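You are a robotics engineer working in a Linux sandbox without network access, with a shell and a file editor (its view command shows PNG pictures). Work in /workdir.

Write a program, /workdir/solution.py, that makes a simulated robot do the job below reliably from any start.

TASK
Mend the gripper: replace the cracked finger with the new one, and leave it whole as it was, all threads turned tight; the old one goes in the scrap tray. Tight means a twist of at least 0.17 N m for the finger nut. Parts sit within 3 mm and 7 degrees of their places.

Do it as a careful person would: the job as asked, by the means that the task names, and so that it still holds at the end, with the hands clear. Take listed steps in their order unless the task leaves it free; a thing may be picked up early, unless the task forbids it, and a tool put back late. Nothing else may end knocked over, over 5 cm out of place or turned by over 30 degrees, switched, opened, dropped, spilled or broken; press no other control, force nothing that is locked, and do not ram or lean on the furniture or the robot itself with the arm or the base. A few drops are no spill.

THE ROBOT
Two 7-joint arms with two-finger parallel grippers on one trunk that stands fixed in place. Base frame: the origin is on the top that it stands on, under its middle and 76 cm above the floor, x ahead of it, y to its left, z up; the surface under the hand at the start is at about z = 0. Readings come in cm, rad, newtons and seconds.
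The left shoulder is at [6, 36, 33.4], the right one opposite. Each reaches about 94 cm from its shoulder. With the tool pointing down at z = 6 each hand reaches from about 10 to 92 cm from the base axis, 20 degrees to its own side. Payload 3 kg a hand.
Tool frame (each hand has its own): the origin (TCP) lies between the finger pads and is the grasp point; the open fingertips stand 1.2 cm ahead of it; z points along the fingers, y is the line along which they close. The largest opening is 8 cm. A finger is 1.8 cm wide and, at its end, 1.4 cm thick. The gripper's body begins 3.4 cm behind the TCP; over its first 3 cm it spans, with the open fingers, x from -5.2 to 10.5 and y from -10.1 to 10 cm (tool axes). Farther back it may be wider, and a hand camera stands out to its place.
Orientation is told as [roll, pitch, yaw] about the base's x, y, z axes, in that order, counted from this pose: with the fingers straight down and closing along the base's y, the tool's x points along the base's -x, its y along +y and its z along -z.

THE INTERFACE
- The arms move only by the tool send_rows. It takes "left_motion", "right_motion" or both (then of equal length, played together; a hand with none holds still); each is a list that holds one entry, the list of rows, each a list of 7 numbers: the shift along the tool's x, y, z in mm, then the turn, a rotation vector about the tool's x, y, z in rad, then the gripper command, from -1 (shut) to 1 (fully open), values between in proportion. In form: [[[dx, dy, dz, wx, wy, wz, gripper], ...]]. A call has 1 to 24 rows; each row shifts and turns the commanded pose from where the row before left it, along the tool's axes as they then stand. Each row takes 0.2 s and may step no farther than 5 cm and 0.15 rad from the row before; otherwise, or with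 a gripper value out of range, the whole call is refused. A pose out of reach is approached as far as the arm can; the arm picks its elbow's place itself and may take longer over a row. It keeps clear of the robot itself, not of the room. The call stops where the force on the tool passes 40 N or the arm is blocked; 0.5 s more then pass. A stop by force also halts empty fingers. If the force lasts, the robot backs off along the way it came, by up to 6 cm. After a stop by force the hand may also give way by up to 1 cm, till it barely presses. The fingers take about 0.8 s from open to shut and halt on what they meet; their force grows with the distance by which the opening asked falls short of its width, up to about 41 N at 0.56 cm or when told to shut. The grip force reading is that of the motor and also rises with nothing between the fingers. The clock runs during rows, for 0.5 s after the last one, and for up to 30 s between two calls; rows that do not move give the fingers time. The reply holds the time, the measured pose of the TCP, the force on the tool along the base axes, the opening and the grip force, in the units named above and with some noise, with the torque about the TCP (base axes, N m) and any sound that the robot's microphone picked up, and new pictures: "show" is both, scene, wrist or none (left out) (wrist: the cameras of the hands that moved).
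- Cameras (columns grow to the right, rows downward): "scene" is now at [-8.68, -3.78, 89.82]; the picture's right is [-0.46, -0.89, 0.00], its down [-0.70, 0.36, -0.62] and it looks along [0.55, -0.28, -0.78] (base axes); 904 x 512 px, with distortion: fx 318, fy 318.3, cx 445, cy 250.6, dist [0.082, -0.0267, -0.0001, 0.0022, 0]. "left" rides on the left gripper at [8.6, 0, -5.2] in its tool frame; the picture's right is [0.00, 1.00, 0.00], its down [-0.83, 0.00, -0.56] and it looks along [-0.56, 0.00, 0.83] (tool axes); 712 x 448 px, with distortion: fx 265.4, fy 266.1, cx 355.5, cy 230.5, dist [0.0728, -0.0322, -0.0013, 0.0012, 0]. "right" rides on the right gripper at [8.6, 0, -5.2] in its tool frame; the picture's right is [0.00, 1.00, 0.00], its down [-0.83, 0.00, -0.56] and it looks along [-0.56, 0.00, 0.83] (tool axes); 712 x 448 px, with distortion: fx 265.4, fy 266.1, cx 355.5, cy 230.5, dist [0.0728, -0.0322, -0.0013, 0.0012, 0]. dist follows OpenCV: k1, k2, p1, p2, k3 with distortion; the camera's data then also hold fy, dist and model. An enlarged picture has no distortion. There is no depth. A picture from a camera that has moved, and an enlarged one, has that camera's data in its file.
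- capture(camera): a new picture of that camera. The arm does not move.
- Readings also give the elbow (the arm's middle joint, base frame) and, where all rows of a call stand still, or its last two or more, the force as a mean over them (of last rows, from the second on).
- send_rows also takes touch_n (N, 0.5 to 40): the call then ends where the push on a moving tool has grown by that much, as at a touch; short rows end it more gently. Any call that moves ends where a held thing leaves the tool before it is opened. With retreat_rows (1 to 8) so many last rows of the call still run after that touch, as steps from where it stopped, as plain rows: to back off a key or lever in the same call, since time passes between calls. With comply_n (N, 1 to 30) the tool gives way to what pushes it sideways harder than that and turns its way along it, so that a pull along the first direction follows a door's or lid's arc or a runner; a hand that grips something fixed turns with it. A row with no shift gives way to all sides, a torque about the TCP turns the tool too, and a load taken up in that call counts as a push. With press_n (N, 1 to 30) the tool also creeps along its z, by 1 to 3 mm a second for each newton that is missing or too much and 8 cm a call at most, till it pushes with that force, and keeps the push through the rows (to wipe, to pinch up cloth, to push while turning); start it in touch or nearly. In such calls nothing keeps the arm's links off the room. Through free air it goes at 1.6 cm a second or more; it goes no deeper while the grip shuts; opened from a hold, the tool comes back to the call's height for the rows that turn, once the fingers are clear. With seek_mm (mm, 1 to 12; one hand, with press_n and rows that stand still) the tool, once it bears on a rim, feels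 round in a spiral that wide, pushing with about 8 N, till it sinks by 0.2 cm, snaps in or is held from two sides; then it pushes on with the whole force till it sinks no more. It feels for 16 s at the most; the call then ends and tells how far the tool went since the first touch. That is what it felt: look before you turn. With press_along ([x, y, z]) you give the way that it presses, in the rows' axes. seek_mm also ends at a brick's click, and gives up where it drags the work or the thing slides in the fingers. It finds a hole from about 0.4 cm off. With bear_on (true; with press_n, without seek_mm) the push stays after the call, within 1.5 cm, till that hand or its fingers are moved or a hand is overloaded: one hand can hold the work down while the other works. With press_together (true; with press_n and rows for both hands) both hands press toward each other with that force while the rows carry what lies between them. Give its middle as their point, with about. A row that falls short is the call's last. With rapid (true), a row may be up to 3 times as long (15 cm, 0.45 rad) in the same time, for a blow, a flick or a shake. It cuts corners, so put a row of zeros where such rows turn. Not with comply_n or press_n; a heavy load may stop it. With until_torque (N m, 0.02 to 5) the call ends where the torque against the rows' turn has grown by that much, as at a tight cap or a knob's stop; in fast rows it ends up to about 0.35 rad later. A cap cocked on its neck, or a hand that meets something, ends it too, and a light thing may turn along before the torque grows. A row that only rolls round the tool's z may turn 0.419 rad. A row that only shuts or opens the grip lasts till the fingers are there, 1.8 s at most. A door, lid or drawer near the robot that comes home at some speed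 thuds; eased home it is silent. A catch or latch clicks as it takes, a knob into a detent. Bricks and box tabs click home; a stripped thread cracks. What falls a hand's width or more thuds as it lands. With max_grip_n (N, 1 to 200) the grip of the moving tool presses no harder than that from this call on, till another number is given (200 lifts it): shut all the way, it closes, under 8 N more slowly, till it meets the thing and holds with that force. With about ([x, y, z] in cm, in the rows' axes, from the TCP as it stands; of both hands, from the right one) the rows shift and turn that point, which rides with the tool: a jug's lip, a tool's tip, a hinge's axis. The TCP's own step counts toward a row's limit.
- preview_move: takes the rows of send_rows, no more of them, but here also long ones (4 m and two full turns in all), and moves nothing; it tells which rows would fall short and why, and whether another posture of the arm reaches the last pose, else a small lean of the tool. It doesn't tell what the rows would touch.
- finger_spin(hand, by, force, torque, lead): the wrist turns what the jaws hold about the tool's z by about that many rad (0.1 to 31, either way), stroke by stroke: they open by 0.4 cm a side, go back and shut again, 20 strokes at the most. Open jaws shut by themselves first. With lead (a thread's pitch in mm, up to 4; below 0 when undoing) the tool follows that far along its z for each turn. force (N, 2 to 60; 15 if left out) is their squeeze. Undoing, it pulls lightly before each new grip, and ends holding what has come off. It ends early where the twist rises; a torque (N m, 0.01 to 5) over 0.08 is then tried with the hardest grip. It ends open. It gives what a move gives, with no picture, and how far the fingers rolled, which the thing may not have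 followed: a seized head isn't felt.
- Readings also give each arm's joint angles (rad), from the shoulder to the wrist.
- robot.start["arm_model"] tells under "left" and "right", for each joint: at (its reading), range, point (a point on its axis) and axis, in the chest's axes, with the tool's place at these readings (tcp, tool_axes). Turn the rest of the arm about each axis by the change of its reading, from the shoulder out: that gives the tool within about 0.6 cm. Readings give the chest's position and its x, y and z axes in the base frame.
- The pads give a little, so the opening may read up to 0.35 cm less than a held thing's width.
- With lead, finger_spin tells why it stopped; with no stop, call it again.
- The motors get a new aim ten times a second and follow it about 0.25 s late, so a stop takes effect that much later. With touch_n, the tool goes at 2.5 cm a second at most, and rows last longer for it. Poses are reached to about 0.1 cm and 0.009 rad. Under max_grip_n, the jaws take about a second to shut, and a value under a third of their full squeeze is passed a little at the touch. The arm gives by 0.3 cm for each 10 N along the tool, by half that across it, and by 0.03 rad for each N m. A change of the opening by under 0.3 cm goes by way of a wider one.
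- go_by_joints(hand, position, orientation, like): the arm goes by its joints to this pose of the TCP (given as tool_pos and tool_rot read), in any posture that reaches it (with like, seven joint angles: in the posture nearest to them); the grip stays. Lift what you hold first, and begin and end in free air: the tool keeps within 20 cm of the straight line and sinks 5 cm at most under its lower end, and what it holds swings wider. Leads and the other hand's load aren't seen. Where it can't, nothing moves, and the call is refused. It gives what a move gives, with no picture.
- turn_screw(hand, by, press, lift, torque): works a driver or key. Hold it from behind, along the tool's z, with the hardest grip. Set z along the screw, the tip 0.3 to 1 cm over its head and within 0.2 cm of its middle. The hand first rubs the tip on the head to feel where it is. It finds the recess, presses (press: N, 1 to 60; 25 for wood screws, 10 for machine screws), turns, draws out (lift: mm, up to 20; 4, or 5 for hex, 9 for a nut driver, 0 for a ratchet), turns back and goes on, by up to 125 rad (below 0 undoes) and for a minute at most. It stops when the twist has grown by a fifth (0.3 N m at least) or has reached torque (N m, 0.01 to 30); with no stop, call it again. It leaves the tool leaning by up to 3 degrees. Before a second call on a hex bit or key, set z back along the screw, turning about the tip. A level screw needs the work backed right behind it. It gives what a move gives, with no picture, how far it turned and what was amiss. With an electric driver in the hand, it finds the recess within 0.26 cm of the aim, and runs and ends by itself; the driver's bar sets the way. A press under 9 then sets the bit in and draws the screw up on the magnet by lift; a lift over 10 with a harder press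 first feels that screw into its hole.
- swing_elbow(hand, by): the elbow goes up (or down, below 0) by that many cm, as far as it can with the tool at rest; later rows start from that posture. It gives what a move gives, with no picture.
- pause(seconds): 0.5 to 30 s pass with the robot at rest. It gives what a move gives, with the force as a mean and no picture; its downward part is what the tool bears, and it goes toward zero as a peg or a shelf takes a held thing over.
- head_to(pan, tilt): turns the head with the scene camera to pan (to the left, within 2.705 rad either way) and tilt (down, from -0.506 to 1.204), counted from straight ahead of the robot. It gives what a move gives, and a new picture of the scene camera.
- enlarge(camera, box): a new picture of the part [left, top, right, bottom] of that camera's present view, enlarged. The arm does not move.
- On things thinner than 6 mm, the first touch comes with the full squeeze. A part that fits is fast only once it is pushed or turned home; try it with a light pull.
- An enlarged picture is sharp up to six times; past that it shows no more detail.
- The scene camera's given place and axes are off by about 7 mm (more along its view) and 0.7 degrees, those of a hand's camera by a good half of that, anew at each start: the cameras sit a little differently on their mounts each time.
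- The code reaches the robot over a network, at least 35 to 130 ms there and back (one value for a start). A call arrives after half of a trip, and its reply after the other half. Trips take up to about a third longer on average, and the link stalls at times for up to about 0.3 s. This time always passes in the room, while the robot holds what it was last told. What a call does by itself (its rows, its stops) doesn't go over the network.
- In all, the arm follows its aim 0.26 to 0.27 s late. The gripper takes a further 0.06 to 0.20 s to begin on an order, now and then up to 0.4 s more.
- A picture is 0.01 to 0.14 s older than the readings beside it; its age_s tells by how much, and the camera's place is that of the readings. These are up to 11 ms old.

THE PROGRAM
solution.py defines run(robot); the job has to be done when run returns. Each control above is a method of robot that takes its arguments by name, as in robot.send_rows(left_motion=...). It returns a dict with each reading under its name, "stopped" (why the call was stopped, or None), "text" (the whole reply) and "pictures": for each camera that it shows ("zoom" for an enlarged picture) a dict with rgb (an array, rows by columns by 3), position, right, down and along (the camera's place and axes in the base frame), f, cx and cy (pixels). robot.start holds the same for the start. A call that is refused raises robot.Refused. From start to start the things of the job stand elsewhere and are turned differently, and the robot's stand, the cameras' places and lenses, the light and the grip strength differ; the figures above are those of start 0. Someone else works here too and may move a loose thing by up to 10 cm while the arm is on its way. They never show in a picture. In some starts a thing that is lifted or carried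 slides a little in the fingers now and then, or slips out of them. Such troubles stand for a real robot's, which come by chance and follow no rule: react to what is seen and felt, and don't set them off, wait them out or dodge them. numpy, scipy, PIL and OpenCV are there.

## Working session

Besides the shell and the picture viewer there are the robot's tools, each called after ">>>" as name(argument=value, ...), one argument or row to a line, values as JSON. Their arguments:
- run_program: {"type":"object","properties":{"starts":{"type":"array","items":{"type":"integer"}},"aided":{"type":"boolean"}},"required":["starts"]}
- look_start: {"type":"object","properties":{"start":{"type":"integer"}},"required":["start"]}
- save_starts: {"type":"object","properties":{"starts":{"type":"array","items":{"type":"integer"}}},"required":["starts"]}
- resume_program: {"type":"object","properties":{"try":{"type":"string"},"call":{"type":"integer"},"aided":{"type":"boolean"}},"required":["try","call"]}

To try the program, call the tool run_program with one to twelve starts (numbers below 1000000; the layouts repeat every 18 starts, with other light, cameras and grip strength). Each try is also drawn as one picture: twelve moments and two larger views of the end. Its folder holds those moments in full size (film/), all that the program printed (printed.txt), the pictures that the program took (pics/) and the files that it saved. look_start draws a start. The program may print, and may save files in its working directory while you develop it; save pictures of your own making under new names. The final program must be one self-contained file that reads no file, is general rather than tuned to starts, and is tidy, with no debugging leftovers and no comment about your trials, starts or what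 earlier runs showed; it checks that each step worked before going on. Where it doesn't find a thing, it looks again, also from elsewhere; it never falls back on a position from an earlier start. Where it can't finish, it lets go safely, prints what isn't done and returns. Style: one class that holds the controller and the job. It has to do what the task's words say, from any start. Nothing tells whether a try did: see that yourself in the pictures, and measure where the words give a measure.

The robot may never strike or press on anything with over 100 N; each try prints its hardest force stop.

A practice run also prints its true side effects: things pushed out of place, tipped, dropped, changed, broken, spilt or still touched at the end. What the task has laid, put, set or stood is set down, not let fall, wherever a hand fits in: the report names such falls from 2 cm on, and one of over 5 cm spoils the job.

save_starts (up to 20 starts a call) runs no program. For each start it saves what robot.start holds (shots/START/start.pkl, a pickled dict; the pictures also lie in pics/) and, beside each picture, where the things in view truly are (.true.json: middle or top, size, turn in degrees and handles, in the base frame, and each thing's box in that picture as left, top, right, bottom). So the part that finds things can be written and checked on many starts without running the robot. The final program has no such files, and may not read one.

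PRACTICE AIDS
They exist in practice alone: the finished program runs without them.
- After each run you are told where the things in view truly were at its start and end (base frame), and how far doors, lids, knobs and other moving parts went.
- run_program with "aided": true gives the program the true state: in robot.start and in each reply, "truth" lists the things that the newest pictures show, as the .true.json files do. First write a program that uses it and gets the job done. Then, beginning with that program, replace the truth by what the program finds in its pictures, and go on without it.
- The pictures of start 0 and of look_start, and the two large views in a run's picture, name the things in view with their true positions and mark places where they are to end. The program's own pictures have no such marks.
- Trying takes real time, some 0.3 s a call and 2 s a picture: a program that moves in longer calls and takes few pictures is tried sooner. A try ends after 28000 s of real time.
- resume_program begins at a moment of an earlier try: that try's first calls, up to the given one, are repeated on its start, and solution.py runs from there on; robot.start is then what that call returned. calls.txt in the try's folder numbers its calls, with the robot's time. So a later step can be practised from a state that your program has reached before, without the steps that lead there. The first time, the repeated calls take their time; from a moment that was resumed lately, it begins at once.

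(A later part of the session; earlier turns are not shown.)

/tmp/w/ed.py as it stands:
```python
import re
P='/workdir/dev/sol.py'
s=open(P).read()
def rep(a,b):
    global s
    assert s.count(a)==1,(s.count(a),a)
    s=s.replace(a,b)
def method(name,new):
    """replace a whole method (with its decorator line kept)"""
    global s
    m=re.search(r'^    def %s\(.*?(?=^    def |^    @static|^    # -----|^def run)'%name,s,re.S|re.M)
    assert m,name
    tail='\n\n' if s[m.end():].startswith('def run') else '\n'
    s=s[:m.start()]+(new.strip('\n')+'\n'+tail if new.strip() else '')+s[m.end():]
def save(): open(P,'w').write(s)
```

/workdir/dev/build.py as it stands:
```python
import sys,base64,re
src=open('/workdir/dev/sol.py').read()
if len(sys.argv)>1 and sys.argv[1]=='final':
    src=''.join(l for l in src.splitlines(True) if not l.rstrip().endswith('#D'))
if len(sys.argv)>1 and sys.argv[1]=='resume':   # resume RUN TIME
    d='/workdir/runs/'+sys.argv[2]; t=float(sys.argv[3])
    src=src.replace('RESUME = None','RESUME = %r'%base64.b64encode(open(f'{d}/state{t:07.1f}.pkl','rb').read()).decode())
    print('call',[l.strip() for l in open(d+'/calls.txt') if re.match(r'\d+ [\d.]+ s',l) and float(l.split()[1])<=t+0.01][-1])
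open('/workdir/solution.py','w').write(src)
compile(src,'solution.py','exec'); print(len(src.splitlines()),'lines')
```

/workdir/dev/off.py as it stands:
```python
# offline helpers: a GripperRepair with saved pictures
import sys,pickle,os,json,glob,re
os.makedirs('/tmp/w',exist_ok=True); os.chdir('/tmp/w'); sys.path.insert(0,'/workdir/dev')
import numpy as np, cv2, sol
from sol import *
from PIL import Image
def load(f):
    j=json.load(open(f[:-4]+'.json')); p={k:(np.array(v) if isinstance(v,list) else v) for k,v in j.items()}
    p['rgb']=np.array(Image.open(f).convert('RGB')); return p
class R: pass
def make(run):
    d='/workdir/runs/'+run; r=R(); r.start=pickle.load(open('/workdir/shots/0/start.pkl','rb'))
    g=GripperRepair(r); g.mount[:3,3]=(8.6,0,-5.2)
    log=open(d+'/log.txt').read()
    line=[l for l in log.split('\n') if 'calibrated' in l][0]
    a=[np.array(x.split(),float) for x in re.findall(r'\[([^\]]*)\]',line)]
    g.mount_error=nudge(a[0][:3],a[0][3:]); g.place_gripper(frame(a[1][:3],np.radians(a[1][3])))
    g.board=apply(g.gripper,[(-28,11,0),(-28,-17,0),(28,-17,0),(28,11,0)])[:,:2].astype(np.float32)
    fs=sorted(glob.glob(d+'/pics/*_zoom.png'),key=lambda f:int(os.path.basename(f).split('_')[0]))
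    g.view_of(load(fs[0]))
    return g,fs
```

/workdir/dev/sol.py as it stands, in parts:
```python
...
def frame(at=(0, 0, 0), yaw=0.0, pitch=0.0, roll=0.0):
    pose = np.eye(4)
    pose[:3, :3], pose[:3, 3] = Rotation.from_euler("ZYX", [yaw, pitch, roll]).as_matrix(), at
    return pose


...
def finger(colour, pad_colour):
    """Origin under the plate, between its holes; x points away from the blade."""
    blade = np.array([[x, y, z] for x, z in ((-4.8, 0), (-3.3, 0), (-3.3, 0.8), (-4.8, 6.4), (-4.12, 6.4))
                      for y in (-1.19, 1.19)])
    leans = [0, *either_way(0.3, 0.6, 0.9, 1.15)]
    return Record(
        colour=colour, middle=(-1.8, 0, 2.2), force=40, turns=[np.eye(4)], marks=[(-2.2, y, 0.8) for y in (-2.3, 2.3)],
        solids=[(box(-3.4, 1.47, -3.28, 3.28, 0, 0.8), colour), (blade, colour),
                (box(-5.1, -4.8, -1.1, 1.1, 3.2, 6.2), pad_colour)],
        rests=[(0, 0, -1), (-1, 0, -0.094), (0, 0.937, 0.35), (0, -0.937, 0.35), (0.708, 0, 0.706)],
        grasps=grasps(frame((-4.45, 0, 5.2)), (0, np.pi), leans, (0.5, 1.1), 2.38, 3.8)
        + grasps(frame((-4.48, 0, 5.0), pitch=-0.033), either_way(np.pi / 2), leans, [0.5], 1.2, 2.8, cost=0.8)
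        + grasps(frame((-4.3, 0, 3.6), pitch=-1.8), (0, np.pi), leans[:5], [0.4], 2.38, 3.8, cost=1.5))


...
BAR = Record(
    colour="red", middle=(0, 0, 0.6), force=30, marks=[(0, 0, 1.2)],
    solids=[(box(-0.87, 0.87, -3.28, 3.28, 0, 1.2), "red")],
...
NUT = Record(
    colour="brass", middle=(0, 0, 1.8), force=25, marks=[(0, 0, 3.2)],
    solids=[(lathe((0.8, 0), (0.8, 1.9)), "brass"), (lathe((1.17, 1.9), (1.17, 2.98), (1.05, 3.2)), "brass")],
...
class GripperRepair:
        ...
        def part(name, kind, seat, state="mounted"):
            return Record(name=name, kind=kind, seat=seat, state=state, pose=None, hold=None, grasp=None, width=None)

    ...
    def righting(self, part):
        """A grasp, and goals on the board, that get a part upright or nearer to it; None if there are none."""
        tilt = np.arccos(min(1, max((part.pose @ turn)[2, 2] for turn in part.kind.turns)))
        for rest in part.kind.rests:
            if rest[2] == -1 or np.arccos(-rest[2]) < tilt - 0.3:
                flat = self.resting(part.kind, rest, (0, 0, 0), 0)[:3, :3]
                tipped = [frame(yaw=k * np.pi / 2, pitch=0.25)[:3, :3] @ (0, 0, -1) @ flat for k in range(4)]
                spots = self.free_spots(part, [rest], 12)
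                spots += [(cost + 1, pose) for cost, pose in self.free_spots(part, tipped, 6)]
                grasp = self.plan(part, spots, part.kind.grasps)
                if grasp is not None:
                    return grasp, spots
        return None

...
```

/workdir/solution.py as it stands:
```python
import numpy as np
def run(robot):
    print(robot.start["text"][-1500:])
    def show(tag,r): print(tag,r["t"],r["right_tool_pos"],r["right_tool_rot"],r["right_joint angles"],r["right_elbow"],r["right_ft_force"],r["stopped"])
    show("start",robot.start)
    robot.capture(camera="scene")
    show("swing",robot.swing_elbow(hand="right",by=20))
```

```bash
cd /workdir && python3 - <<'EOF'
exec(open('/tmp/w/ed.py').read())
rep('colour=colour, middle=(-1.8, 0, 2.2), force=40, turns=[np.eye(4)], marks=[(-2.2, y, 0.8) for y in (-2.3, 2.3)],',
    'colour=colour, middle=(-1.8, 0, 2.2), force=40, tip=0.7, turns=[np.eye(4)],\n        marks=[(-2.2, y, 0.8) for y in (-2.3, 2.3)],')
rep('colour="red", middle=(0, 0, 0.6), force=30, marks','colour="red", middle=(0, 0, 0.6), force=30, tip=0.65, marks')
rep('colour="brass", middle=(0, 0, 1.8), force=25, marks','colour="brass", middle=(0, 0, 1.8), force=25, tip=0.25, marks')
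rep('''tipped = [frame(yaw=k * np.pi / 2, pitch=0.25)[:3, :3] @ (0, 0, -1) @ flat for k in range(4)]''',
    '''tip = part.kind.tip if rest[2] == -1 else 0.25
                tipped = [frame(yaw=k * np.pi / 2, pitch=tip)[:3, :3] @ (0, 0, -1) @ flat for k in range(4)]''')
save()
EOF
timeout 570 python3 /tmp/w/t3.py 8 018_start3 1 bar:1 new:2 > /tmp/w/a.txt 2>&1 &
timeout 570 python3 /tmp/w/t3.py 8 018_start3 2 new:14 > /tmp/w/b.txt 2>&1; wait; cat /tmp/w/a.txt /tmp/w/b.txt
```

```text
clamp bar (1, 0, 0) 20,7,198:D(0s) 6,-13,145:D(0s) 19,8,195:D(0s) 9,9,330:S-FAIL(6s) 14,-2,302:SD(6s) 10,-14,289:D(0s) 24,-4,232:SD(6s) 12,8,174:SD(6s)
new finger (0, 0.937, 0.35) 25,-5,238:SD(3s) -0,-10,114:S-FAIL(3s) 16,-5,137:SD(3s) 4,9,71:S-FAIL(3s) 26,-9,135:SD(3s) 4,-11,132:S-FAIL(3s) 17,-1,285:SD(3s) 6,8,48:SD(3s)
new finger (-1, 0, -0.094) 16,-7,99:D(0s) -1,-12,246:S-FAIL(4s) 25,3,169:D(0s) 10,9,146:SD(4s) 20,-1,249:D(0s) -0,-14,301:SD(4s) 18,-10,217:D(0s) 7,9,337:S-FAIL(4s)
new finger (0.708, 0, 0.706) 23,-1,15:SRD(13s) 10,-15,21:RD(1s) 18,-6,53:SRD(12s) 12,8,75:RD(0s) 20,3,286:SRD(12s) 7,-14,290:RD(1s) 26,-1,318:RD(1s) 0,10,241:S-FAIL(11s)
```

```bash
cd /workdir && python3 dev/build.py && cp dev/sol.py dev/sol_021.py
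```

```text
1455 lines
```

>>> run_program(
  starts=[3,6,7,8,9,10,11,12,15,16,17,0],
  aided=true,
)

```text
start 3: the program ran to its end; ended at 1070 s after 749 calls; force stops 0; side effects: none; picture: runs/021_start3/film.png
truly, at the start (base frame, cm): new finger middle [65.7, -32.7, 4.1], turned -28.0 degrees; clamp bar middle [57.5, -21.1, 11.1], turned 45.0 degrees; new finger middle [49.1, -29.4, 12.9], turned -135.0 degrees; clamp bar middle [47.9, -30.6, 11.1], turned 45.0 degrees; finger nut middle [59.1, -22.6, 13.3], turned 45.0 degrees; finger nut middle [55.9, -19.4, 13.3], turned 45.0 degrees; finger nut middle [49.5, -32.3, 13.3], turned 45.0 degrees; finger nut middle [46.2, -29.0, 13.3], turned 45.0 degrees; cracked finger middle [56.2, -22.3, 12.9], turned 45.0 degrees; scrap tray top [39.6, -41.7, 1.3], turned 45.0 degrees; scrap tray middle [39.6, -41.7, 2.4], turned 45.0 degrees; gripper middle [52.7, -25.8, 6.9], turned 45.0 degrees; gripper service board middle [54.8, -27.9, 0.5], turned 45.0 degrees; gripper leaflet middle [23.6, -7.4, 13.3], turned 33.0 degrees; toy eggplant middle [68.9, 15.5, 1.6], turned 54.0 degrees; small screwdriver middle [54.2, 23.9, 0.7], turned 92.0 degrees
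truly, at the end (base frame, cm): new finger middle [56.4, -22.5, 12.9], turned 45.0 degrees; clamp bar middle [57.7, -21.2, 11.1], turned 45.0 degrees; new finger middle [49.2, -29.5, 12.9], turned -135.0 degrees; clamp bar middle [47.9, -30.7, 11.1], turned 45.0 degrees; finger nut middle [59.2, -22.8, 13.3], turned 104.0 degrees; finger nut middle [56.0, -19.5, 13.3], turned 95.0 degrees; finger nut middle [49.5, -32.4, 13.3], turned 24.0 degrees; finger nut middle [46.3, -29.1, 13.3], turned 28.0 degrees; cracked finger middle [39.6, -41.8, 4.5], turned 135.0 degrees; scrap tray top [39.6, -41.8, 1.3], turned 45.0 degrees; gripper middle [52.8, -25.9, 6.9], turned 45.0 degrees; gripper service board middle [54.8, -28.0, 0.5], turned 45.0 degrees; scrap tray middle [39.6, -41.8, 2.4], turned 45.0 degrees; gripper leaflet middle [23.6, -7.4, 13.3], turned 33.0 degrees; flat wooden bar middle [45.5, 28.6, 0.8], turned 72.0 degrees; small play cup middle [36.1, 39.9, 3.0], turned 45.0 degrees
The gripper is mended.

start 6: the program ran to its end; ended at 1238 s after 847 calls; force stops 0; side effects: none; picture: runs/021_start6/film.png
truly, at the start (base frame, cm): new finger middle [64.1, -13.5, 4.1], turned -97.0 degrees; clamp bar middle [57.5, -21.1, 11.1], turned 45.0 degrees; new finger middle [49.1, -29.4, 12.9], turned -135.0 degrees; clamp bar middle [47.9, -30.6, 11.1], turned 45.0 degrees; finger nut middle [59.1, -22.6, 13.3], turned 45.0 degrees; finger nut middle [55.9, -19.4, 13.3], turned 45.0 degrees; finger nut middle [49.5, -32.3, 13.3], turned 45.0 degrees; finger nut middle [46.2, -29.0, 13.3], turned 45.0 degrees; cracked finger middle [56.2, -22.3, 12.9], turned 45.0 degrees; scrap tray top [39.6, -41.7, 1.3], turned 45.0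 degrees; scrap tray middle [39.6, -41.7, 2.4], turned 45.0 degrees; gripper leaflet middle [26.3, -7.7, 13.3], turned 51.0 degrees; toy eggplant middle [68.9, 15.5, 1.6], turned 54.0 degrees; small screwdriver middle [54.2, 23.9, 0.7], turned 92.0 degrees; gripper middle [52.7, -25.8, 6.9], turned 45.0 degrees; marker middle [39.9, 24.5, 0.9], turned 128.0 degrees
truly, at the end (base frame, cm): new finger middle [56.5, -22.3, 12.9], turned 44.0 degrees; clamp bar middle [57.9, -21.0, 11.1], turned 44.0 degrees; new finger middle [49.4, -29.2, 12.9], turned -136.0 degrees; clamp bar middle [48.1, -30.5, 11.1], turned 44.0 degrees; finger nut middle [59.5, -22.7, 13.3], turned 105.0 degrees; finger nut middle [56.3, -19.4, 13.3], turned 98.0 degrees; finger nut middle [49.7, -32.1, 13.3], turned 20.0 degrees; finger nut middle [46.5, -28.8, 13.3], turned 24.0 degrees; cracked finger middle [39.8, -41.6, 4.5], turned 135.0 degrees; scrap tray top [39.7, -41.7, 1.3], turned 45.0 degrees; gripper middle [53.0, -25.8, 6.9], turned 44.0 degrees; gripper service board middle [55.0, -27.9, 0.5], turned 45.0 degrees; gripper leaflet middle [26.3, -7.7, 13.3], turned 51.0 degrees; scrap tray middle [39.7, -41.7, 2.4], turned 45.0 degrees; flat wooden bar middle [45.5, 28.6, 0.8], turned 72.0 degrees; small play cup middle [36.1, 39.9, 3.0], turned 45.0 degrees
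While trying to take off the clamp bar: the clamp bar sticks on the studs.
While trying to take off the clamp bar: the clamp bar is no longer where it was.
While trying to put on the new finger: the new finger slipped out of the hand.
The gripper is mended.

start 7: the program ran to its end; ended at 1390 s after 1036 calls; force stops 0; side effects: none; picture: runs/021_start7/film.png
truly, at the start (base frame, cm): new finger middle [65.8, -17.9, 4.1], turned 147.0 degrees; clamp bar middle [57.5, -21.1, 11.1], turned 45.0 degrees; new finger middle [49.1, -29.4, 12.9], turned -135.0 degrees; clamp bar middle [47.9, -30.6, 11.1], turned 45.0 degrees; finger nut middle [59.1, -22.6, 13.3], turned 45.0 degrees; finger nut middle [55.9, -19.4, 13.3], turned 45.0 degrees; finger nut middle [49.5, -32.3, 13.3], turned 45.0 degrees; finger nut middle [46.2, -29.0, 13.3], turned 45.0 degrees; cracked finger middle [56.2, -22.3, 12.9], turned 45.0 degrees; scrap tray top [39.6, -41.7, 1.3], turned 45.0 degrees; scrap tray middle [39.6, -41.7, 2.4], turned 45.0 degrees; gripper leaflet middle [22.4, -5.6, 13.3], turned 41.0 degrees; gripper middle [52.7, -25.8, 6.9], turned 45.0 degrees; gripper service board middle [54.8, -27.9, 0.5], turned 45.0 degrees
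truly, at the end (base frame, cm): new finger middle [56.0, -22.1, 12.9], turned 46.0 degrees; clamp bar middle [57.2, -20.9, 11.1], turned -134.0 degrees; new finger middle [49.0, -29.3, 12.9], turned -134.0 degrees; clamp bar middle [47.7, -30.6, 11.1], turned 46.0 degrees; finger nut middle [58.8, -22.5, 13.3], turned 88.0 degrees; finger nut middle [55.6, -19.3, 13.3], turned 115.0 degrees; finger nut middle [49.3, -32.2, 13.3], turned 46.0 degrees; finger nut middle [46.0, -29.0, 13.3], turned 46.0 degrees; cracked finger middle [39.4, -41.8, 4.5], turned 135.0 degrees; scrap tray top [39.4, -41.7, 1.3], turned 45.0 degrees; gripper middle [52.4, -25.7, 6.9], turned 46.0 degrees; gripper service board middle [54.7, -28.0, 0.5], turned 45.0 degrees; scrap tray middle [39.4, -41.7, 2.4], turned 45.0 degrees; flat wooden bar middle [45.5, 28.6, 0.8], turned 72.0 degrees; gripper leaflet middle [22.4, -5.6, 13.3], turned 41.0 degrees; small play cup middle [36.1, 39.9, 3.0], turned 45.0 degrees
While trying to tighten the new finger's nuts: a nut does not come tight.
While trying to tighten the new finger's nuts: a nut does not come tight.
While trying to tighten the new finger's nuts: a nut does not come tight.
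While trying to tighten the new finger's nuts: a nut does not come tight.
While trying to tighten the new finger's nuts: a nut does not come tight.
Not done: tighten the new finger's nuts; tighten the other finger's nuts; check the work.

start 8: the program ran to its end; ended at 997 s after 667 calls; force stops 0; side effects: none; picture: runs/021_start8/film.png
truly, at the start (base frame, cm): new finger middle [67.1, -15.5, 4.1], turned -168.0 degrees; clamp bar middle [57.5, -21.1, 11.1], turned 45.0 degrees; new finger middle [49.1, -29.3, 12.9], turned -135.0 degrees; clamp bar middle [47.9, -30.6, 11.1], turned 45.0 degrees; finger nut middle [59.1, -22.6, 13.3], turned 45.0 degrees; finger nut middle [55.9, -19.4, 13.3], turned 45.0 degrees; finger nut middle [49.5, -32.2, 13.3], turned 45.0 degrees; finger nut middle [46.2, -29.0, 13.3], turned 45.0 degrees; cracked finger middle [56.2, -22.3, 12.9], turned 45.0 degrees; scrap tray top [39.6, -41.7, 1.3], turned 45.0 degrees; gripper leaflet middle [26.4, -1.6, 13.3], turned 41.0 degrees; scrap tray middle [39.6, -41.7, 2.4], turned 45.0 degrees; gripper middle [52.7, -25.8, 6.9], turned 45.0 degrees; small screwdriver middle [54.2, 23.9, 0.7], turned 92.0 degrees; toy eggplant middle [68.9, 15.5, 1.6], turned 54.0 degrees; marker middle [39.9, 24.5, 0.9], turned 128.0 degrees
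truly, at the end (base frame, cm): new finger middle [56.0, -22.2, 12.9], turned 46.0 degrees; clamp bar middle [57.3, -20.9, 11.1], turned 46.0 degrees; new finger middle [49.0, -29.3, 12.9], turned -134.0 degrees; clamp bar middle [47.8, -30.6, 11.1], turned 46.0 degrees; finger nut middle [58.9, -22.5, 13.3], turned 105.0 degrees; finger nut middle [55.6, -19.3, 13.3], turned 110.0 degrees; finger nut middle [49.4, -32.2, 13.3], turned 25.0 degrees; finger nut middle [46.1, -29.0, 13.3], turned 26.0 degrees; cracked finger middle [39.5, -41.8, 4.5], turned 135.0 degrees; scrap tray top [39.5, -41.7, 1.3], turned 45.0 degrees; gripper middle [52.5, -25.7, 6.9], turned 46.0 degrees; gripper service board middle [54.7, -27.9, 0.5], turned 45.0 degrees; scrap tray middle [39.5, -41.7, 2.4], turned 45.0 degrees; gripper leaflet middle [26.4, -1.6, 13.3], turned 41.0 degrees; flat wooden bar middle [45.5, 28.6, 0.8], turned 72.0 degrees; small play cup middle [36.1, 39.9, 3.0], turned 45.0 degrees
The gripper is mended.

start 9: the program ran to its end; ended at 1127 s after 757 calls; force stops 0; side effects: none; picture: runs/021_start9/film.png
truly, at the start (base frame, cm): new finger middle [65.1, -10.1, 4.1], turned 105.0 degrees; clamp bar middle [57.5, -21.1, 11.1], turned 44.0 degrees; new finger middle [49.1, -29.4, 12.9], turned -135.0 degrees; clamp bar middle [47.9, -30.6, 11.1], turned 45.0 degrees; finger nut middle [59.1, -22.6, 13.3], turned 45.0 degrees; finger nut middle [55.9, -19.4, 13.3], turned 45.0 degrees; finger nut middle [49.5, -32.3, 13.3], turned 45.0 degrees; finger nut middle [46.2, -29.0, 13.3], turned 45.0 degrees; cracked finger middle [56.2, -22.3, 12.9], turned 45.0 degrees; scrap tray top [39.6, -41.7, 1.3], turned 45.0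 degrees; gripper middle [52.7, -25.8, 6.9], turned 45.0 degrees; toy eggplant middle [68.9, 15.5, 1.6], turned 54.0 degrees; scrap tray middle [39.6, -41.7, 2.4], turned 45.0 degrees; gripper service board middle [54.8, -27.9, 0.5], turned 45.0 degrees; small screwdriver middle [54.2, 23.9, 0.7], turned 92.0 degrees; toy carrot middle [70.2, 25.7, 2.0], turned 115.0 degrees
truly, at the end (base frame, cm): new finger middle [56.0, -22.4, 12.9], turned 45.0 degrees; clamp bar middle [57.3, -21.0, 11.1], turned 46.0 degrees; new finger middle [48.9, -29.4, 12.9], turned -135.0 degrees; clamp bar middle [47.7, -30.7, 11.1], turned 45.0 degrees; finger nut middle [58.9, -22.7, 13.3], turned 110.0 degrees; finger nut middle [55.6, -19.4, 13.3], turned 123.0 degrees; finger nut middle [49.3, -32.3, 13.3], turned 28.0 degrees; finger nut middle [46.0, -29.1, 13.3], turned 27.0 degrees; cracked finger middle [39.4, -41.8, 4.5], turned 135.0 degrees; scrap tray top [39.5, -41.8, 1.3], turned 45.0 degrees; gripper middle [52.4, -25.9, 6.9], turned 45.0 degrees; gripper service board middle [54.7, -28.0, 0.5], turned 45.0 degrees; gripper leaflet middle [25.4, -9.5, 13.3], turned 42.0 degrees; scrap tray middle [39.5, -41.8, 2.4], turned 45.0 degrees; flat wooden bar middle [45.5, 28.6, 0.8], turned 72.0 degrees; small play cup middle [36.1, 39.9, 3.0], turned 45.0 degrees
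While trying to take off the finger nut: the finger nut slipped out of the hand.
The gripper is mended.

start 10: the program ran to its end; ended at 980 s after 660 calls; force stops 0; side effects: none; picture: runs/021_start10/film.png
truly, at the start (base frame, cm): new finger middle [59.7, -34.1, 4.1], turned -131.0 degrees; clamp bar middle [57.5, -21.1, 11.1], turned 45.0 degrees; new finger middle [49.1, -29.4, 12.9], turned -135.0 degrees; clamp bar middle [47.9, -30.6, 11.1], turned 45.0 degrees; finger nut middle [59.1, -22.6, 13.3], turned 45.0 degrees; finger nut middle [55.9, -19.4, 13.3], turned 45.0 degrees; finger nut middle [49.5, -32.3, 13.3], turned 45.0 degrees; finger nut middle [46.2, -29.0, 13.3], turned 45.0 degrees; cracked finger middle [56.2, -22.3, 12.9], turned 45.0 degrees; scrap tray top [39.6, -41.7, 1.3], turned 45.0 degrees; toy eggplant middle [68.9, 15.5, 1.6], turned 54.0 degrees; gripper middle [52.7, -25.8, 6.9], turned 45.0 degrees; scrap tray middle [39.6, -41.7, 2.4], turned 45.0 degrees; gripper leaflet middle [28.6, -4.9, 13.3], turned 42.0 degrees; small screwdriver middle [54.2, 23.9, 0.7], turned 92.0 degrees; gripper service board middle [54.8, -27.9, 0.5], turned 45.0 degrees
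truly, at the end (base frame, cm): new finger middle [56.2, -22.3, 12.9], turned 46.0 degrees; clamp bar middle [57.4, -21.1, 11.1], turned 45.0 degrees; new finger middle [49.1, -29.4, 12.9], turned -135.0 degrees; clamp bar middle [47.8, -30.7, 11.1], turned 45.0 degrees; finger nut middle [59.0, -22.7, 13.3], turned 114.0 degrees; finger nut middle [55.8, -19.4, 13.3], turned 106.0 degrees; finger nut middle [49.4, -32.3, 13.3], turned 26.0 degrees; finger nut middle [46.2, -29.1, 13.3], turned 28.0 degrees; cracked finger middle [39.6, -41.9, 4.5], turned 135.0 degrees; scrap tray top [39.5, -41.8, 1.3], turned 45.0 degrees; gripper middle [52.6, -25.9, 6.9], turned 45.0 degrees; gripper service board middle [54.7, -28.0, 0.5], turned 45.0 degrees; gripper leaflet middle [28.6, -4.9, 13.3], turned 42.0 degrees; scrap tray middle [39.5, -41.8, 2.4], turned 45.0 degrees; flat wooden bar middle [45.5, 28.6, 0.8], turned 72.0 degrees; small play cup middle [36.1, 39.9, 3.0], turned 45.0 degrees
The gripper is mended.

start 11: the program ran to its end; ended at 1099 s after 729 calls; force stops 0; side effects: none; picture: runs/021_start11/film.png
truly, at the start (base frame, cm): new finger middle [71.3, -22.5, 4.1], turned -139.0 degrees; clamp bar middle [57.5, -21.1, 11.1], turned 45.0 degrees; new finger middle [49.1, -29.4, 12.9], turned -135.0 degrees; clamp bar middle [47.9, -30.6, 11.1], turned 45.0 degrees; finger nut middle [59.1, -22.6, 13.3], turned 45.0 degrees; finger nut middle [55.9, -19.4, 13.3], turned 45.0 degrees; finger nut middle [49.5, -32.3, 13.3], turned 45.0 degrees; finger nut middle [46.2, -29.0, 13.3], turned 45.0 degrees; cracked finger middle [56.2, -22.3, 12.9], turned 45.0 degrees; scrap tray top [39.6, -41.7, 1.3], turned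 45.0 degrees; scrap tray middle [39.6, -41.7, 2.4], turned 45.0 degrees; gripper leaflet middle [30.1, -3.6, 13.3], turned 37.0 degrees; gripper middle [52.7, -25.8, 6.9], turned 45.0 degrees; gripper service board middle [54.8, -27.9, 0.5], turned 45.0 degrees
truly, at the end (base frame, cm): new finger middle [56.1, -22.1, 12.9], turned 45.0 degrees; clamp bar middle [57.5, -20.9, 11.1], turned 46.0 degrees; new finger middle [49.2, -29.2, 12.9], turned -135.0 degrees; clamp bar middle [47.9, -30.5, 11.1], turned 45.0 degrees; finger nut middle [59.1, -22.5, 13.3], turned 114.0 degrees; finger nut middle [55.8, -19.2, 13.3], turned 55.0 degrees; finger nut middle [49.5, -32.1, 13.3], turned 23.0 degrees; finger nut middle [46.3, -28.9, 13.3], turned 30.0 degrees; cracked finger middle [39.7, -41.9, 4.5], turned 135.0 degrees; scrap tray top [39.6, -41.7, 1.3], turned 45.0 degrees; gripper middle [52.7, -25.7, 6.9], turned 45.0 degrees; gripper service board middle [54.8, -27.9, 0.5], turned 45.0 degrees; gripper leaflet middle [30.1, -3.6, 13.3], turned 37.0 degrees; scrap tray middle [39.6, -41.7, 2.4], turned 45.0 degrees; flat wooden bar middle [45.5, 28.6, 0.8], turned 72.0 degrees; small play cup middle [36.1, 39.9, 3.0], turned 45.0 degrees
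The gripper is mended.

start 12: the program ran to its end; ended at 720 s after 430 calls; force stops 0; side effects: none; picture: runs/021_start12/film.png
truly, at the start (base frame, cm): new finger middle [75.7, -23.8, 4.1], turned 65.0 degrees; clamp bar middle [57.5, -21.1, 11.1], turned 45.0 degrees; new finger middle [49.1, -29.4, 12.9], turned -135.0 degrees; clamp bar middle [47.9, -30.6, 11.1], turned 45.0 degrees; finger nut middle [59.1, -22.6, 13.3], turned 45.0 degrees; finger nut middle [55.9, -19.4, 13.3], turned 45.0 degrees; finger nut middle [49.5, -32.3, 13.3], turned 45.0 degrees; finger nut middle [46.2, -29.0, 13.3], turned 45.0 degrees; cracked finger middle [56.2, -22.3, 12.9], turned 45.0 degrees; scrap tray top [39.6, -41.7, 1.3], turned 45.0 degrees; scrap tray middle [39.6, -41.7, 2.4], turned 45.0 degrees; gripper leaflet middle [27.9, -2.0, 13.3], turned 34.0 degrees; gripper middle [52.7, -25.8, 6.9], turned 45.0 degrees; gripper service board middle [54.8, -27.9, 0.5], turned 45.0 degrees
truly, at the end (base frame, cm): new finger middle [56.3, -22.3, 12.9], turned 45.0 degrees; clamp bar middle [59.6, -14.3, 1.5], turned -40.0 degrees; new finger middle [49.2, -29.3, 12.9], turned -135.0 degrees; clamp bar middle [47.9, -30.5, 11.1], turned 45.0 degrees; finger nut middle [68.4, -10.3, 2.5], turned -37.0 degrees; finger nut middle [62.7, -4.6, 2.5], turned -39.0 degrees; finger nut middle [49.5, -32.2, 13.3], turned 45.0 degrees; finger nut middle [46.3, -28.9, 13.3], turned 45.0 degrees; cracked finger middle [39.8, -41.9, 4.5], turned 136.0 degrees; scrap tray top [39.6, -41.7, 1.3], turned 45.0 degrees; gripper middle [52.7, -25.8, 6.9], turned 45.0 degrees; gripper service board middle [54.8, -27.9, 0.5], turned 45.0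 degrees; gripper leaflet middle [27.9, -2.0, 13.3], turned 34.0 degrees; scrap tray middle [39.6, -41.7, 2.4], turned 45.0 degrees; flat wooden bar middle [45.5, 28.6, 0.8], turned 72.0 degrees; small play cup middle [36.1, 39.9, 3.0], turned 45.0 degrees
While trying to put on the new finger: the new finger slipped out of the hand.
While trying to put on the clamp bar: the jaws missed the clamp bar.
While trying to put on the clamp bar: the hand cannot get at the clamp bar.
While trying to put on the clamp bar: the hand cannot get at the clamp bar.
While trying to put on the clamp bar: the hand cannot get at the clamp bar.
While trying to put on the clamp bar: the hand cannot get at the clamp bar.
Not done: put on the clamp bar; put on the finger nut; put on the finger nut; tighten the new finger's nuts; tighten the other finger's nuts; check the work.

start 15: the program ran to its end; ended at 1159 s after 728 calls; force stops 0; side effects: none; picture: runs/021_start15/film.png
truly, at the start (base frame, cm): new finger middle [66.0, -31.9, 4.1], turned -109.0 degrees; clamp bar middle [57.5, -21.1, 11.1], turned 45.0 degrees; new finger middle [49.1, -29.4, 12.9], turned -135.0 degrees; clamp bar middle [47.9, -30.6, 11.1], turned 45.0 degrees; finger nut middle [59.1, -22.6, 13.3], turned 45.0 degrees; finger nut middle [55.9, -19.4, 13.3], turned 45.0 degrees; finger nut middle [49.5, -32.3, 13.3], turned 45.0 degrees; finger nut middle [46.2, -29.0, 13.3], turned 45.0 degrees; cracked finger middle [56.2, -22.3, 12.9], turned 45.0 degrees; scrap tray top [39.6, -41.7, 1.3], turned 45.0 degrees; scrap tray middle [39.6, -41.7, 2.4], turned 45.0 degrees; gripper middle [52.7, -25.8, 6.9], turned 45.0 degrees; gripper leaflet middle [26.8, -1.5, 13.3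], turned 32.0 degrees; gripper service board middle [54.8, -27.9, 0.5], turned 45.0 degrees
truly, at the end (base frame, cm): new finger middle [56.2, -22.0, 12.9], turned 45.0 degrees; clamp bar middle [57.5, -20.8, 11.1], turned 45.0 degrees; new finger middle [49.2, -29.2, 12.9], turned -135.0 degrees; clamp bar middle [47.9, -30.5, 11.1], turned 45.0 degrees; finger nut middle [59.1, -22.5, 13.3], turned -50.0 degrees; finger nut middle [55.9, -19.2, 13.3], turned 95.0 degrees; finger nut middle [49.5, -32.1, 13.3], turned 23.0 degrees; finger nut middle [46.3, -28.8, 13.3], turned 28.0 degrees; cracked finger middle [39.8, -41.8, 4.5], turned 135.0 degrees; scrap tray top [39.6, -41.6, 1.3], turned 45.0 degrees; gripper middle [52.7, -25.7, 6.9], turned 45.0 degrees; gripper service board middle [54.8, -27.9, 0.5], turned 45.0 degrees; scrap tray middle [39.6, -41.6, 2.4], turned 45.0 degrees; gripper leaflet middle [26.8, -1.5, 13.3], turned 32.0 degrees; flat wooden bar middle [45.5, 28.6, 0.8], turned 72.0 degrees; marker middle [39.9, 24.5, 0.9], turned 128.0 degrees
While trying to take off the finger nut: the finger nut slipped out of the hand.
The gripper is mended.

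start 16: the program ran to its end; ended at 1148 s after 807 calls; force stops 0; side effects: none; picture: runs/021_start16/film.png
truly, at the start (base frame, cm): new finger middle [65.9, -15.9, 4.1], turned -66.0 degrees; clamp bar middle [57.5, -21.1, 11.1], turned 45.0 degrees; new finger middle [49.1, -29.4, 12.9], turned -135.0 degrees; clamp bar middle [47.9, -30.6, 11.1], turned 45.0 degrees; finger nut middle [59.1, -22.6, 13.3], turned 45.0 degrees; finger nut middle [55.9, -19.4, 13.3], turned 45.0 degrees; finger nut middle [49.5, -32.3, 13.3], turned 45.0 degrees; finger nut middle [46.2, -29.0, 13.3], turned 45.0 degrees; cracked finger middle [56.2, -22.3, 12.9], turned 45.0 degrees; scrap tray top [39.6, -41.7, 1.3], turned 45.0 degrees; gripper leaflet middle [41.7, -3.5, 13.3], turned 44.0 degrees; scrap tray middle [39.6, -41.7, 2.4], turned 45.0 degrees; gripper middle [52.7, -25.8, 6.9], turned 45.0 degrees; gripper service board middle [54.8, -27.9, 0.5], turned 45.0 degrees
truly, at the end (base frame, cm): new finger middle [56.1, -22.3, 12.9], turned 46.0 degrees; clamp bar middle [57.3, -21.0, 11.1], turned 46.0 degrees; new finger middle [49.0, -29.4, 12.9], turned -135.0 degrees; clamp bar middle [47.7, -30.6, 11.1], turned 45.0 degrees; finger nut middle [58.9, -22.6, 13.3], turned 106.0 degrees; finger nut middle [55.6, -19.3, 13.3], turned 53.0 degrees; finger nut middle [49.3, -32.3, 13.3], turned 22.0 degrees; finger nut middle [46.1, -29.0, 13.3], turned 22.0 degrees; cracked finger middle [39.5, -41.7, 4.5], turned 135.0 degrees; scrap tray top [39.5, -41.8, 1.3], turned 45.0 degrees; gripper middle [52.5, -25.8, 6.9], turned 45.0 degrees; gripper leaflet middle [41.7, -3.5, 13.3], turned 44.0 degrees; gripper service board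 middle [54.7, -28.0, 0.5], turned 45.0 degrees; scrap tray middle [39.5, -41.8, 2.4], turned 45.0 degrees; flat wooden bar middle [45.5, 28.6, 0.8], turned 72.0 degrees; small play cup middle [36.1, 39.9, 3.0], turned 45.0 degrees
The gripper is mended.

start 17: the program ran to its end; ended at 1045 s after 654 calls; force stops 0; side effects: none; picture: runs/021_start17/film.png
truly, at the start (base frame, cm): new finger middle [82.1, -17.6, 4.1], turned -151.0 degrees; clamp bar middle [57.5, -21.1, 11.1], turned 45.0 degrees; new finger middle [49.1, -29.4, 12.9], turned -135.0 degrees; clamp bar middle [47.9, -30.6, 11.1], turned 45.0 degrees; finger nut middle [59.1, -22.6, 13.3], turned 45.0 degrees; finger nut middle [55.9, -19.4, 13.3], turned 45.0 degrees; finger nut middle [49.5, -32.3, 13.3], turned 45.0 degrees; finger nut middle [46.2, -29.0, 13.3], turned 45.0 degrees; cracked finger middle [56.2, -22.3, 12.9], turned 45.0 degrees; scrap tray top [39.6, -41.7, 1.3], turned 45.0 degrees; scrap tray middle [39.6, -41.7, 2.4], turned 45.0 degrees; gripper leaflet middle [27.0, -5.9, 13.3], turned 48.0 degrees; gripper middle [52.7, -25.8, 6.9], turned 45.0 degrees; gripper service board middle [54.8, -27.9, 0.5], turned 45.0 degrees
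truly, at the end (base frame, cm): new finger middle [56.3, -22.1, 12.9], turned 45.0 degrees; clamp bar middle [57.6, -21.0, 11.1], turned 45.0 degrees; new finger middle [49.2, -29.2, 12.9], turned -135.0 degrees; clamp bar middle [48.0, -30.5, 11.1], turned 45.0 degrees; finger nut middle [59.2, -22.6, 13.3], turned 95.0 degrees; finger nut middle [56.0, -19.3, 13.3], turned 87.0 degrees; finger nut middle [49.6, -32.1, 13.3], turned 26.0 degrees; finger nut middle [46.3, -28.8, 13.3], turned 28.0 degrees; cracked finger middle [39.8, -41.9, 4.5], turned 135.0 degrees; scrap tray top [39.7, -41.7, 1.3], turned 45.0 degrees; gripper middle [52.8, -25.7, 6.9], turned 45.0 degrees; gripper service board middle [54.9, -27.9, 0.5], turned 45.0 degrees; gripper leaflet middle [27.0, -5.9, 13.3], turned 48.0 degrees; scrap tray middle [39.7, -41.7, 2.4], turned 45.0 degrees; flat wooden bar middle [45.5, 28.6, 0.8], turned 72.0 degrees; small play cup middle [36.1, 39.9, 3.0], turned 45.0 degrees
The gripper is mended.

start 0: the program ran to its end; ended at 1038 s after 680 calls; force stops 0; side effects: none; picture: runs/021_start0/film.png
truly, at the start (base frame, cm): new finger middle [65.5, -36.0, 4.1], turned -168.0 degrees; clamp bar middle [57.5, -21.1, 11.1], turned 45.0 degrees; new finger middle [49.1, -29.3, 12.9], turned -135.0 degrees; clamp bar middle [47.9, -30.6, 11.1], turned 45.0 degrees; finger nut middle [59.1, -22.6, 13.3], turned 45.0 degrees; finger nut middle [55.9, -19.4, 13.3], turned 45.0 degrees; finger nut middle [49.5, -32.2, 13.3], turned 45.0 degrees; finger nut middle [46.2, -29.0, 13.3], turned 45.0 degrees; cracked finger middle [56.2, -22.3, 12.9], turned 45.0 degrees; scrap tray top [39.6, -41.7, 1.3], turned 45.0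 degrees; scrap tray middle [39.6, -41.7, 2.4], turned 45.0 degrees; gripper middle [52.7, -25.8, 6.9], turned 45.0 degrees; gripper leaflet middle [27.4, -4.4, 13.3], turned 30.0 degrees; gripper service board middle [54.8, -27.9, 0.5], turned 45.0 degrees; toy eggplant middle [68.9, 15.5, 1.6], turned 54.0 degrees; small screwdriver middle [54.2, 23.9, 0.7], turned 92.0 degrees
truly, at the end (base frame, cm): new finger middle [56.0, -22.1, 12.9], turned 46.0 degrees; clamp bar middle [57.3, -20.7, 11.1], turned 47.0 degrees; new finger middle [49.1, -29.3, 12.9], turned -134.0 degrees; clamp bar middle [47.9, -30.6, 11.1], turned 46.0 degrees; finger nut middle [58.9, -22.4, 13.3], turned 115.0 degrees; finger nut middle [55.6, -19.2, 13.3], turned 103.0 degrees; finger nut middle [49.5, -32.2, 13.3], turned 29.0 degrees; finger nut middle [46.2, -29.0, 13.3], turned 27.0 degrees; cracked finger middle [39.6, -41.6, 4.5], turned 134.0 degrees; scrap tray top [39.5, -41.7, 1.3], turned 45.0 degrees; gripper middle [52.6, -25.7, 6.9], turned 46.0 degrees; gripper service board middle [54.7, -27.9, 0.5], turned 45.0 degrees; gripper leaflet middle [27.4, -4.4, 13.3], turned 30.0 degrees; scrap tray middle [39.5, -41.7, 2.4], turned 45.0 degrees; flat wooden bar middle [45.5, 28.6, 0.8], turned 72.0 degrees; small play cup middle [36.1, 39.9, 3.0], turned 45.0 degrees
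While trying to put on the new finger: the new finger is no longer where it was.
The gripper is mended.
```

```bash
cd /workdir && cat dev/lg.sh; grep -n "STEP\|TROUBLE" runs/021_start7/log.txt | head -30; grep -n "tighten " runs/021_start7/log.txt | cut -c1-260 | head -14
```

```text
#!/bin/bash
# lg.sh run from to [width]
awk -v a=$2 -v b=$3 '$1>=a && $1<=b' /workdir/runs/$1/log.txt | grep -v '\.\.  \[.stops so far' | sed -e 's/stopped in row \([0-9]*\) (right hand): the force on the tool changed by as much as was asked[^[]*\[\]/touch \1/' -e 's/stopped in row \([0-9]*\) (right hand): the torque grew[^[]*\[\]/torque \1/' -e 's/np.float64//g' -e 's/array//g' -e 's/  */ /g' | cut -c1-${4:-200}
1:    0.0 STEP move the left arm aside
12:    8.7 STEP find the gripper
20:   39.2 STEP take off the finger nut
66:  207.9 STEP take off the finger nut
95:  337.2 STEP take off the clamp bar
115:  387.4 STEP take off the cracked finger
142:  437.9 STEP put on the new finger
166:  498.4 STEP put on the clamp bar
186:  558.1 STEP put on the finger nut
222:  722.1 STEP put on the finger nut
257:  892.1 STEP tighten the new finger's nuts
265:  983.1 TROUBLE tighten the new finger's nuts a nut does not come tight
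266:  983.1 STEP tighten the new finger's nuts
273: 1078.9 TROUBLE tighten the new finger's nuts a nut does not come tight
274: 1078.9 STEP tighten the new finger's nuts
281: 1180.9 TROUBLE tighten the new finger's nuts a nut does not come tight
282: 1180.9 STEP tighten the new finger's nuts
289: 1281.2 TROUBLE tighten the new finger's nuts a nut does not come tight
290: 1281.2 STEP tighten the new finger's nuts
297: 1381.3 TROUBLE tighten the new finger's nuts a nut does not come tight
257:  892.1 STEP tighten the new finger's nuts
260:  927.9    tighten 32 21.1 [0, 0, 0.09, 0.09, 0.22, 0.18, 0.13, 0.14, 0.02, 0.13, 0.21, 0.1, 0.16, 0.09, 0.15, 0.1, 0.18, 0.14] [2.5, -1.1, 0.0]
261:  945.3    tighten 32 20.6 [0, 0, 0.15, 0.07, 0.1, 0.2, 0.19, 0.19, 0.1, 0.05, 0.16, 0.14, 0.15, 0.11, 0.11, 0.23, 0.22, 0.19] [0.4, -2.6, -0.7]
263:  962.4    tighten 200 20.8 [0, 0, 0.14, 0.13, 0.04, 0.19, 0.31, 0.19, 0.14, 0.08, 0.17, 0.22, 0.18, 0.12, 0.08, 0.1, 0.17, 0.17] [0.5, 0.2, 0.0]
264:  979.2    tighten 200 21.2 [0, 0, 0.16, 0.13, 0.06, 0.16, 0.13, 0.19, 0.11, 0.06, 0.11, 0.27, 0.15, 0.12, 0.07, 0.14, 0.24, 0.19] [3.4, -2.1, 2.4]
265:  983.1 TROUBLE tighten the new finger's nuts a nut does not come tight
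266:  983.1 STEP tighten the new finger's nuts
269: 1024.1    tighten 32 21.0 [0, 0, 0.12, 0.14, 0.08, 0.09, 0.26, 0.18, 0.18, 0.15, 0.05, 0.19, 0.23, 0.18, 0.08, 0.07, 0.17, 0.21] [3.0, -1.7, -0.2]
270: 1041.6    tighten 32 20.6 [0, 0, 0.19, 0.19, 0.11, 0.03, 0.08, 0.22, 0.15, 0.21, 0.05, 0.1, 0.19, 0.15, 0.13, 0.02, 0.18, 0.27] [2.9, -2.2, 0.1]
271: 1058.6    tighten 200 21.0 [0, 0, 0.21, 0.15, 0.11, 0.13, 0.06, 0.24, 0.19, 0.12, 0.02, 0.12, 0.25, 0.19, 0.18, 0.11, 0.08, 0.24] [3.9, -2.4, 0.6]
272: 1075.5    tighten 200 20.5 [0, 0, 0.2, 0.2, 0.16, 0.07, -0.01, 0.16, 0.18, 0.17, 0.08, 0.05, 0.25, 0.15, 0.18, 0.04, 0.14, 0.22] [3.4, -1.4, 0.4]
273: 1078.9 TROUBLE tighten the new finger's nuts a nut does not come tight
274: 1078.9 STEP tighten the new finger's nuts
277: 1120.0    tighten 32 21.0 [0, 0, 0.18, 0.17, 0.1, 0.15, 0.0, 0.16, 0.16, 0.04, 0.11, 0.07, 0.16, 0.18, 0.14, 0.11, 0.11, 0.23] [0.5, -0.2, 0.2]
```

```bash
cd /workdir && grep -n "STEP\|TROUBLE" runs/021_start12/log.txt | head -30; awk '/STEP put on the clamp bar/{c++} c>=1' runs/021_start12/log.txt | cut -c1-220 | head -50
```

```text
1:    0.0 STEP move the left arm aside
13:    5.4 STEP find the gripper
20:   34.2 STEP take off the finger nut
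66:  200.7 STEP take off the finger nut
95:  330.7 STEP take off the clamp bar
115:  379.3 STEP take off the cracked finger
145:  443.2 STEP put on the new finger
159:  470.1 TROUBLE put on the new finger the new finger slipped out of the hand
160:  470.1 STEP put on the new finger
190:  540.5 STEP put on the clamp bar
202:  570.2 TROUBLE put on the clamp bar the jaws missed the clamp bar
203:  570.2 STEP put on the clamp bar
232:  605.4 TROUBLE put on the clamp bar the hand cannot get at the clamp bar
233:  605.4 STEP put on the clamp bar
256:  635.2 TROUBLE put on the clamp bar the hand cannot get at the clamp bar
257:  635.2 STEP put on the clamp bar
280:  664.6 TROUBLE put on the clamp bar the hand cannot get at the clamp bar
281:  664.6 STEP put on the clamp bar
306:  699.9 TROUBLE put on the clamp bar the hand cannot get at the clamp bar
  540.5 STEP put on the clamp bar
  545.1    shows cracked finger 0.94
  545.1    shows clamp bar 0.77
  545.1    shows finger nut 0.9
  545.1    shows finger nut 0.9
  545.1    shows scrap tray 0.77
  555.8   inspect 1 [-0.009 -0.015 -0.008 -0.001] support 0.93 [ 0.03 -0.09  0.01 -0.  ]
  555.8   plan clamp bar 1.16 grasp [ 0.25  0.    1.67  0.   11.46  0.  ] 6.56 tool [ 68.55 -18.91   2.53 -45.09  11.29   0.14]
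  559.5    refine clamp bar [ 68.38 -18.74   0.86 -45.12  -0.05   0.08] mid [ 68.38 -18.74   1.46] tilt 0 moved [ 0.   -0.    0.01  0.    0.   -0.  ] support 1.0
  563.0       TRUE clamp bar (59.6, -14.3, 1.5, -40.0, 0)
  566.0    approach 3 [ 0.03  0.   -0.01] q3 -0.206
  568.8    shut clamp bar 0.01 0.1 [0.5, 0.8, 0.6]
  570.2 TROUBLE put on the clamp bar the jaws missed the clamp bar
  570.2 STEP put on the clamp bar
  583.5   search clamp bar []
  586.2   search clamp bar [(np.float64(0.85), array([ 59.7, -14.4,   1.7]))]
  595.5    guesses [np.float64(0.83), np.float64(0.83)]
  595.5    refine clamp bar [ 59.64 -14.34   0.83 139.31  -1.28  -1.47] mid [ 59.64 -14.36   1.43] tilt 2 moved [ 0.08  0.11 -0.46 -0.36 -0.03 -0.01] support 0.77
  595.5    shows clamp bar 0.79
  595.5    shows clamp bar 0.86
  595.5    refine clamp bar [  60.05  -14.75    1.64  -38.55   70.54 -177.84] mid [ 59.63 -14.38   1.44] tilt 109 moved [ 0.04  0.11 -0.42 -0.23  0.14  0.03] support 0.68
  595.5    shows clamp bar 0.79
  595.5    shows clamp bar 0.85
  595.5    confirm clamp bar 0.78
  595.5   FOUND clamp bar loose [ 59.64 -14.36   1.43] [ 59.64 -14.34   0.83 139.31  -1.28  -1.47]
  605.4   inspect 1 [ 0.032 -0.002 -0.    -0.   ] support 0.86 [ 0.01 -0.08  0.01  0.  ]
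  605.4   plan clamp bar 1.18 grasp [ -0.25   0.     1.67   0.   -11.46   0.  ] 6.56 tool [ 73.88 -18.79   2.47  45.1   -9.51   0.  ]
  605.4   plan clamp bar 1.31 grasp [ 0.25  0.    1.67  0.   11.46  0.  ] 6.56 tool [ 74.03 -18.35   2.45  90.1   13.41   0.  ]
  605.4   plan clamp bar 1.05 grasp [ 0.25  0.    1.67  0.   11.46  0.  ] 6.56 tool [ 74.18 -18.79   2.47 -44.9    9.51   0.  ]
  605.4   plan clamp bar 1.11 grasp [ 0.25  0.    1.67  0.   11.46  0.  ] 6.56 tool [ 74.24 -18.64   2.47   0.1    9.51   0.  ]
  605.4   plan clamp bar 1.24 grasp [ -0.25   0.     1.67   0.   -11.46   0.  ] 6.56 tool [ 73.83 -18.84   2.45  45.1  -13.41   0.  ]
  605.4   plan clamp bar 1.24 grasp [ 0.25  0.    1.67  0.   11.46  0.  ] 6.56 tool [ 74.03 -18.43   2.47  90.1    9.51   0.  ]
  605.4   plan clamp bar 1.12 grasp [ 0.25  0.    1.67  0.   11.46  0.  ] 6.56 tool [ 74.23 -18.84   2.45 -44.9   13.41   0.  ]
  605.4   plan clamp bar 1.18 grasp [ 0.25  0.    1.67  0.   11.46  0.  ] 6.56 tool [ 74.31 -18.64   2.45   0.1   13.41   0.  ]
  605.4   plan clamp bar 1.18 grasp [ -0.25   0.     1.67   0.   -11.46   0.  ] 6.56 tool [ 75.29 -17.37   2.47  45.1   -9.51   0.  ]
  605.4   plan clamp bar 1.25 grasp [ 0.25  0.    1.67  0.   11.46  0.  ] 6.56 tool [ 75.44 -17.44   2.47 -89.9    9.51  -0.  ]
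  605.4   plan clamp bar 1.05 grasp [ 0.25  0.    1.67  0.   11.46  0.  ] 6.56 tool [ 75.59 -17.37   2.47 -44.9    9.51   0.  ]
  605.4   plan clamp bar 1.11 grasp [ 0.25  0.    1.67  0.   11.46  0.  ] 6.56 tool [ 75.65 -17.22   2.47   0.1    9.51   0.  ]
  605.4   plan clamp bar 1.22 grasp [ 0.25  0.    1.67  0.   11.46  0.  ] 6.56 tool [ 75.59 -17.07   2.47  45.1    9.51  -0.  ]
  605.4   plan clamp bar 1.21 grasp [ 0.25  0.    1.67  0.   11.46  0.  ] 6.56 tool [ 75.44 -17.51   2.45 -89.9   13.41  -0.  ]
  605.4   plan clamp bar 1.12 grasp [ 0.25  0.    1.67  0.   11.46  0.  ] 6.56 tool [ 75.64 -17.43   2.45 -44.9   13.41   0.  ]
  605.4   plan clamp bar 1.15 grasp [ -0.25   0.     1.67   0.   -11.46   0.  ] 6.56 tool [ 75.23 -17.22   2.47   0.1   -9.51   0.  ]
  605.4 TROUBLE put on the clamp bar the hand cannot get at the clamp bar
  605.4 STEP put on the clamp bar
  624.1    shows cracked finger 0.93
  624.1    shows clamp bar 0.83
  624.1    shows finger nut 0.91
  624.1    shows finger nut 0.9
  624.1    shows scrap tray 0.76
  635.2   inspect 1 [-0.024  0.015 -0.008  0.   ] support 0.95 [ 0.04 -0.08  0.    0.  ]
```

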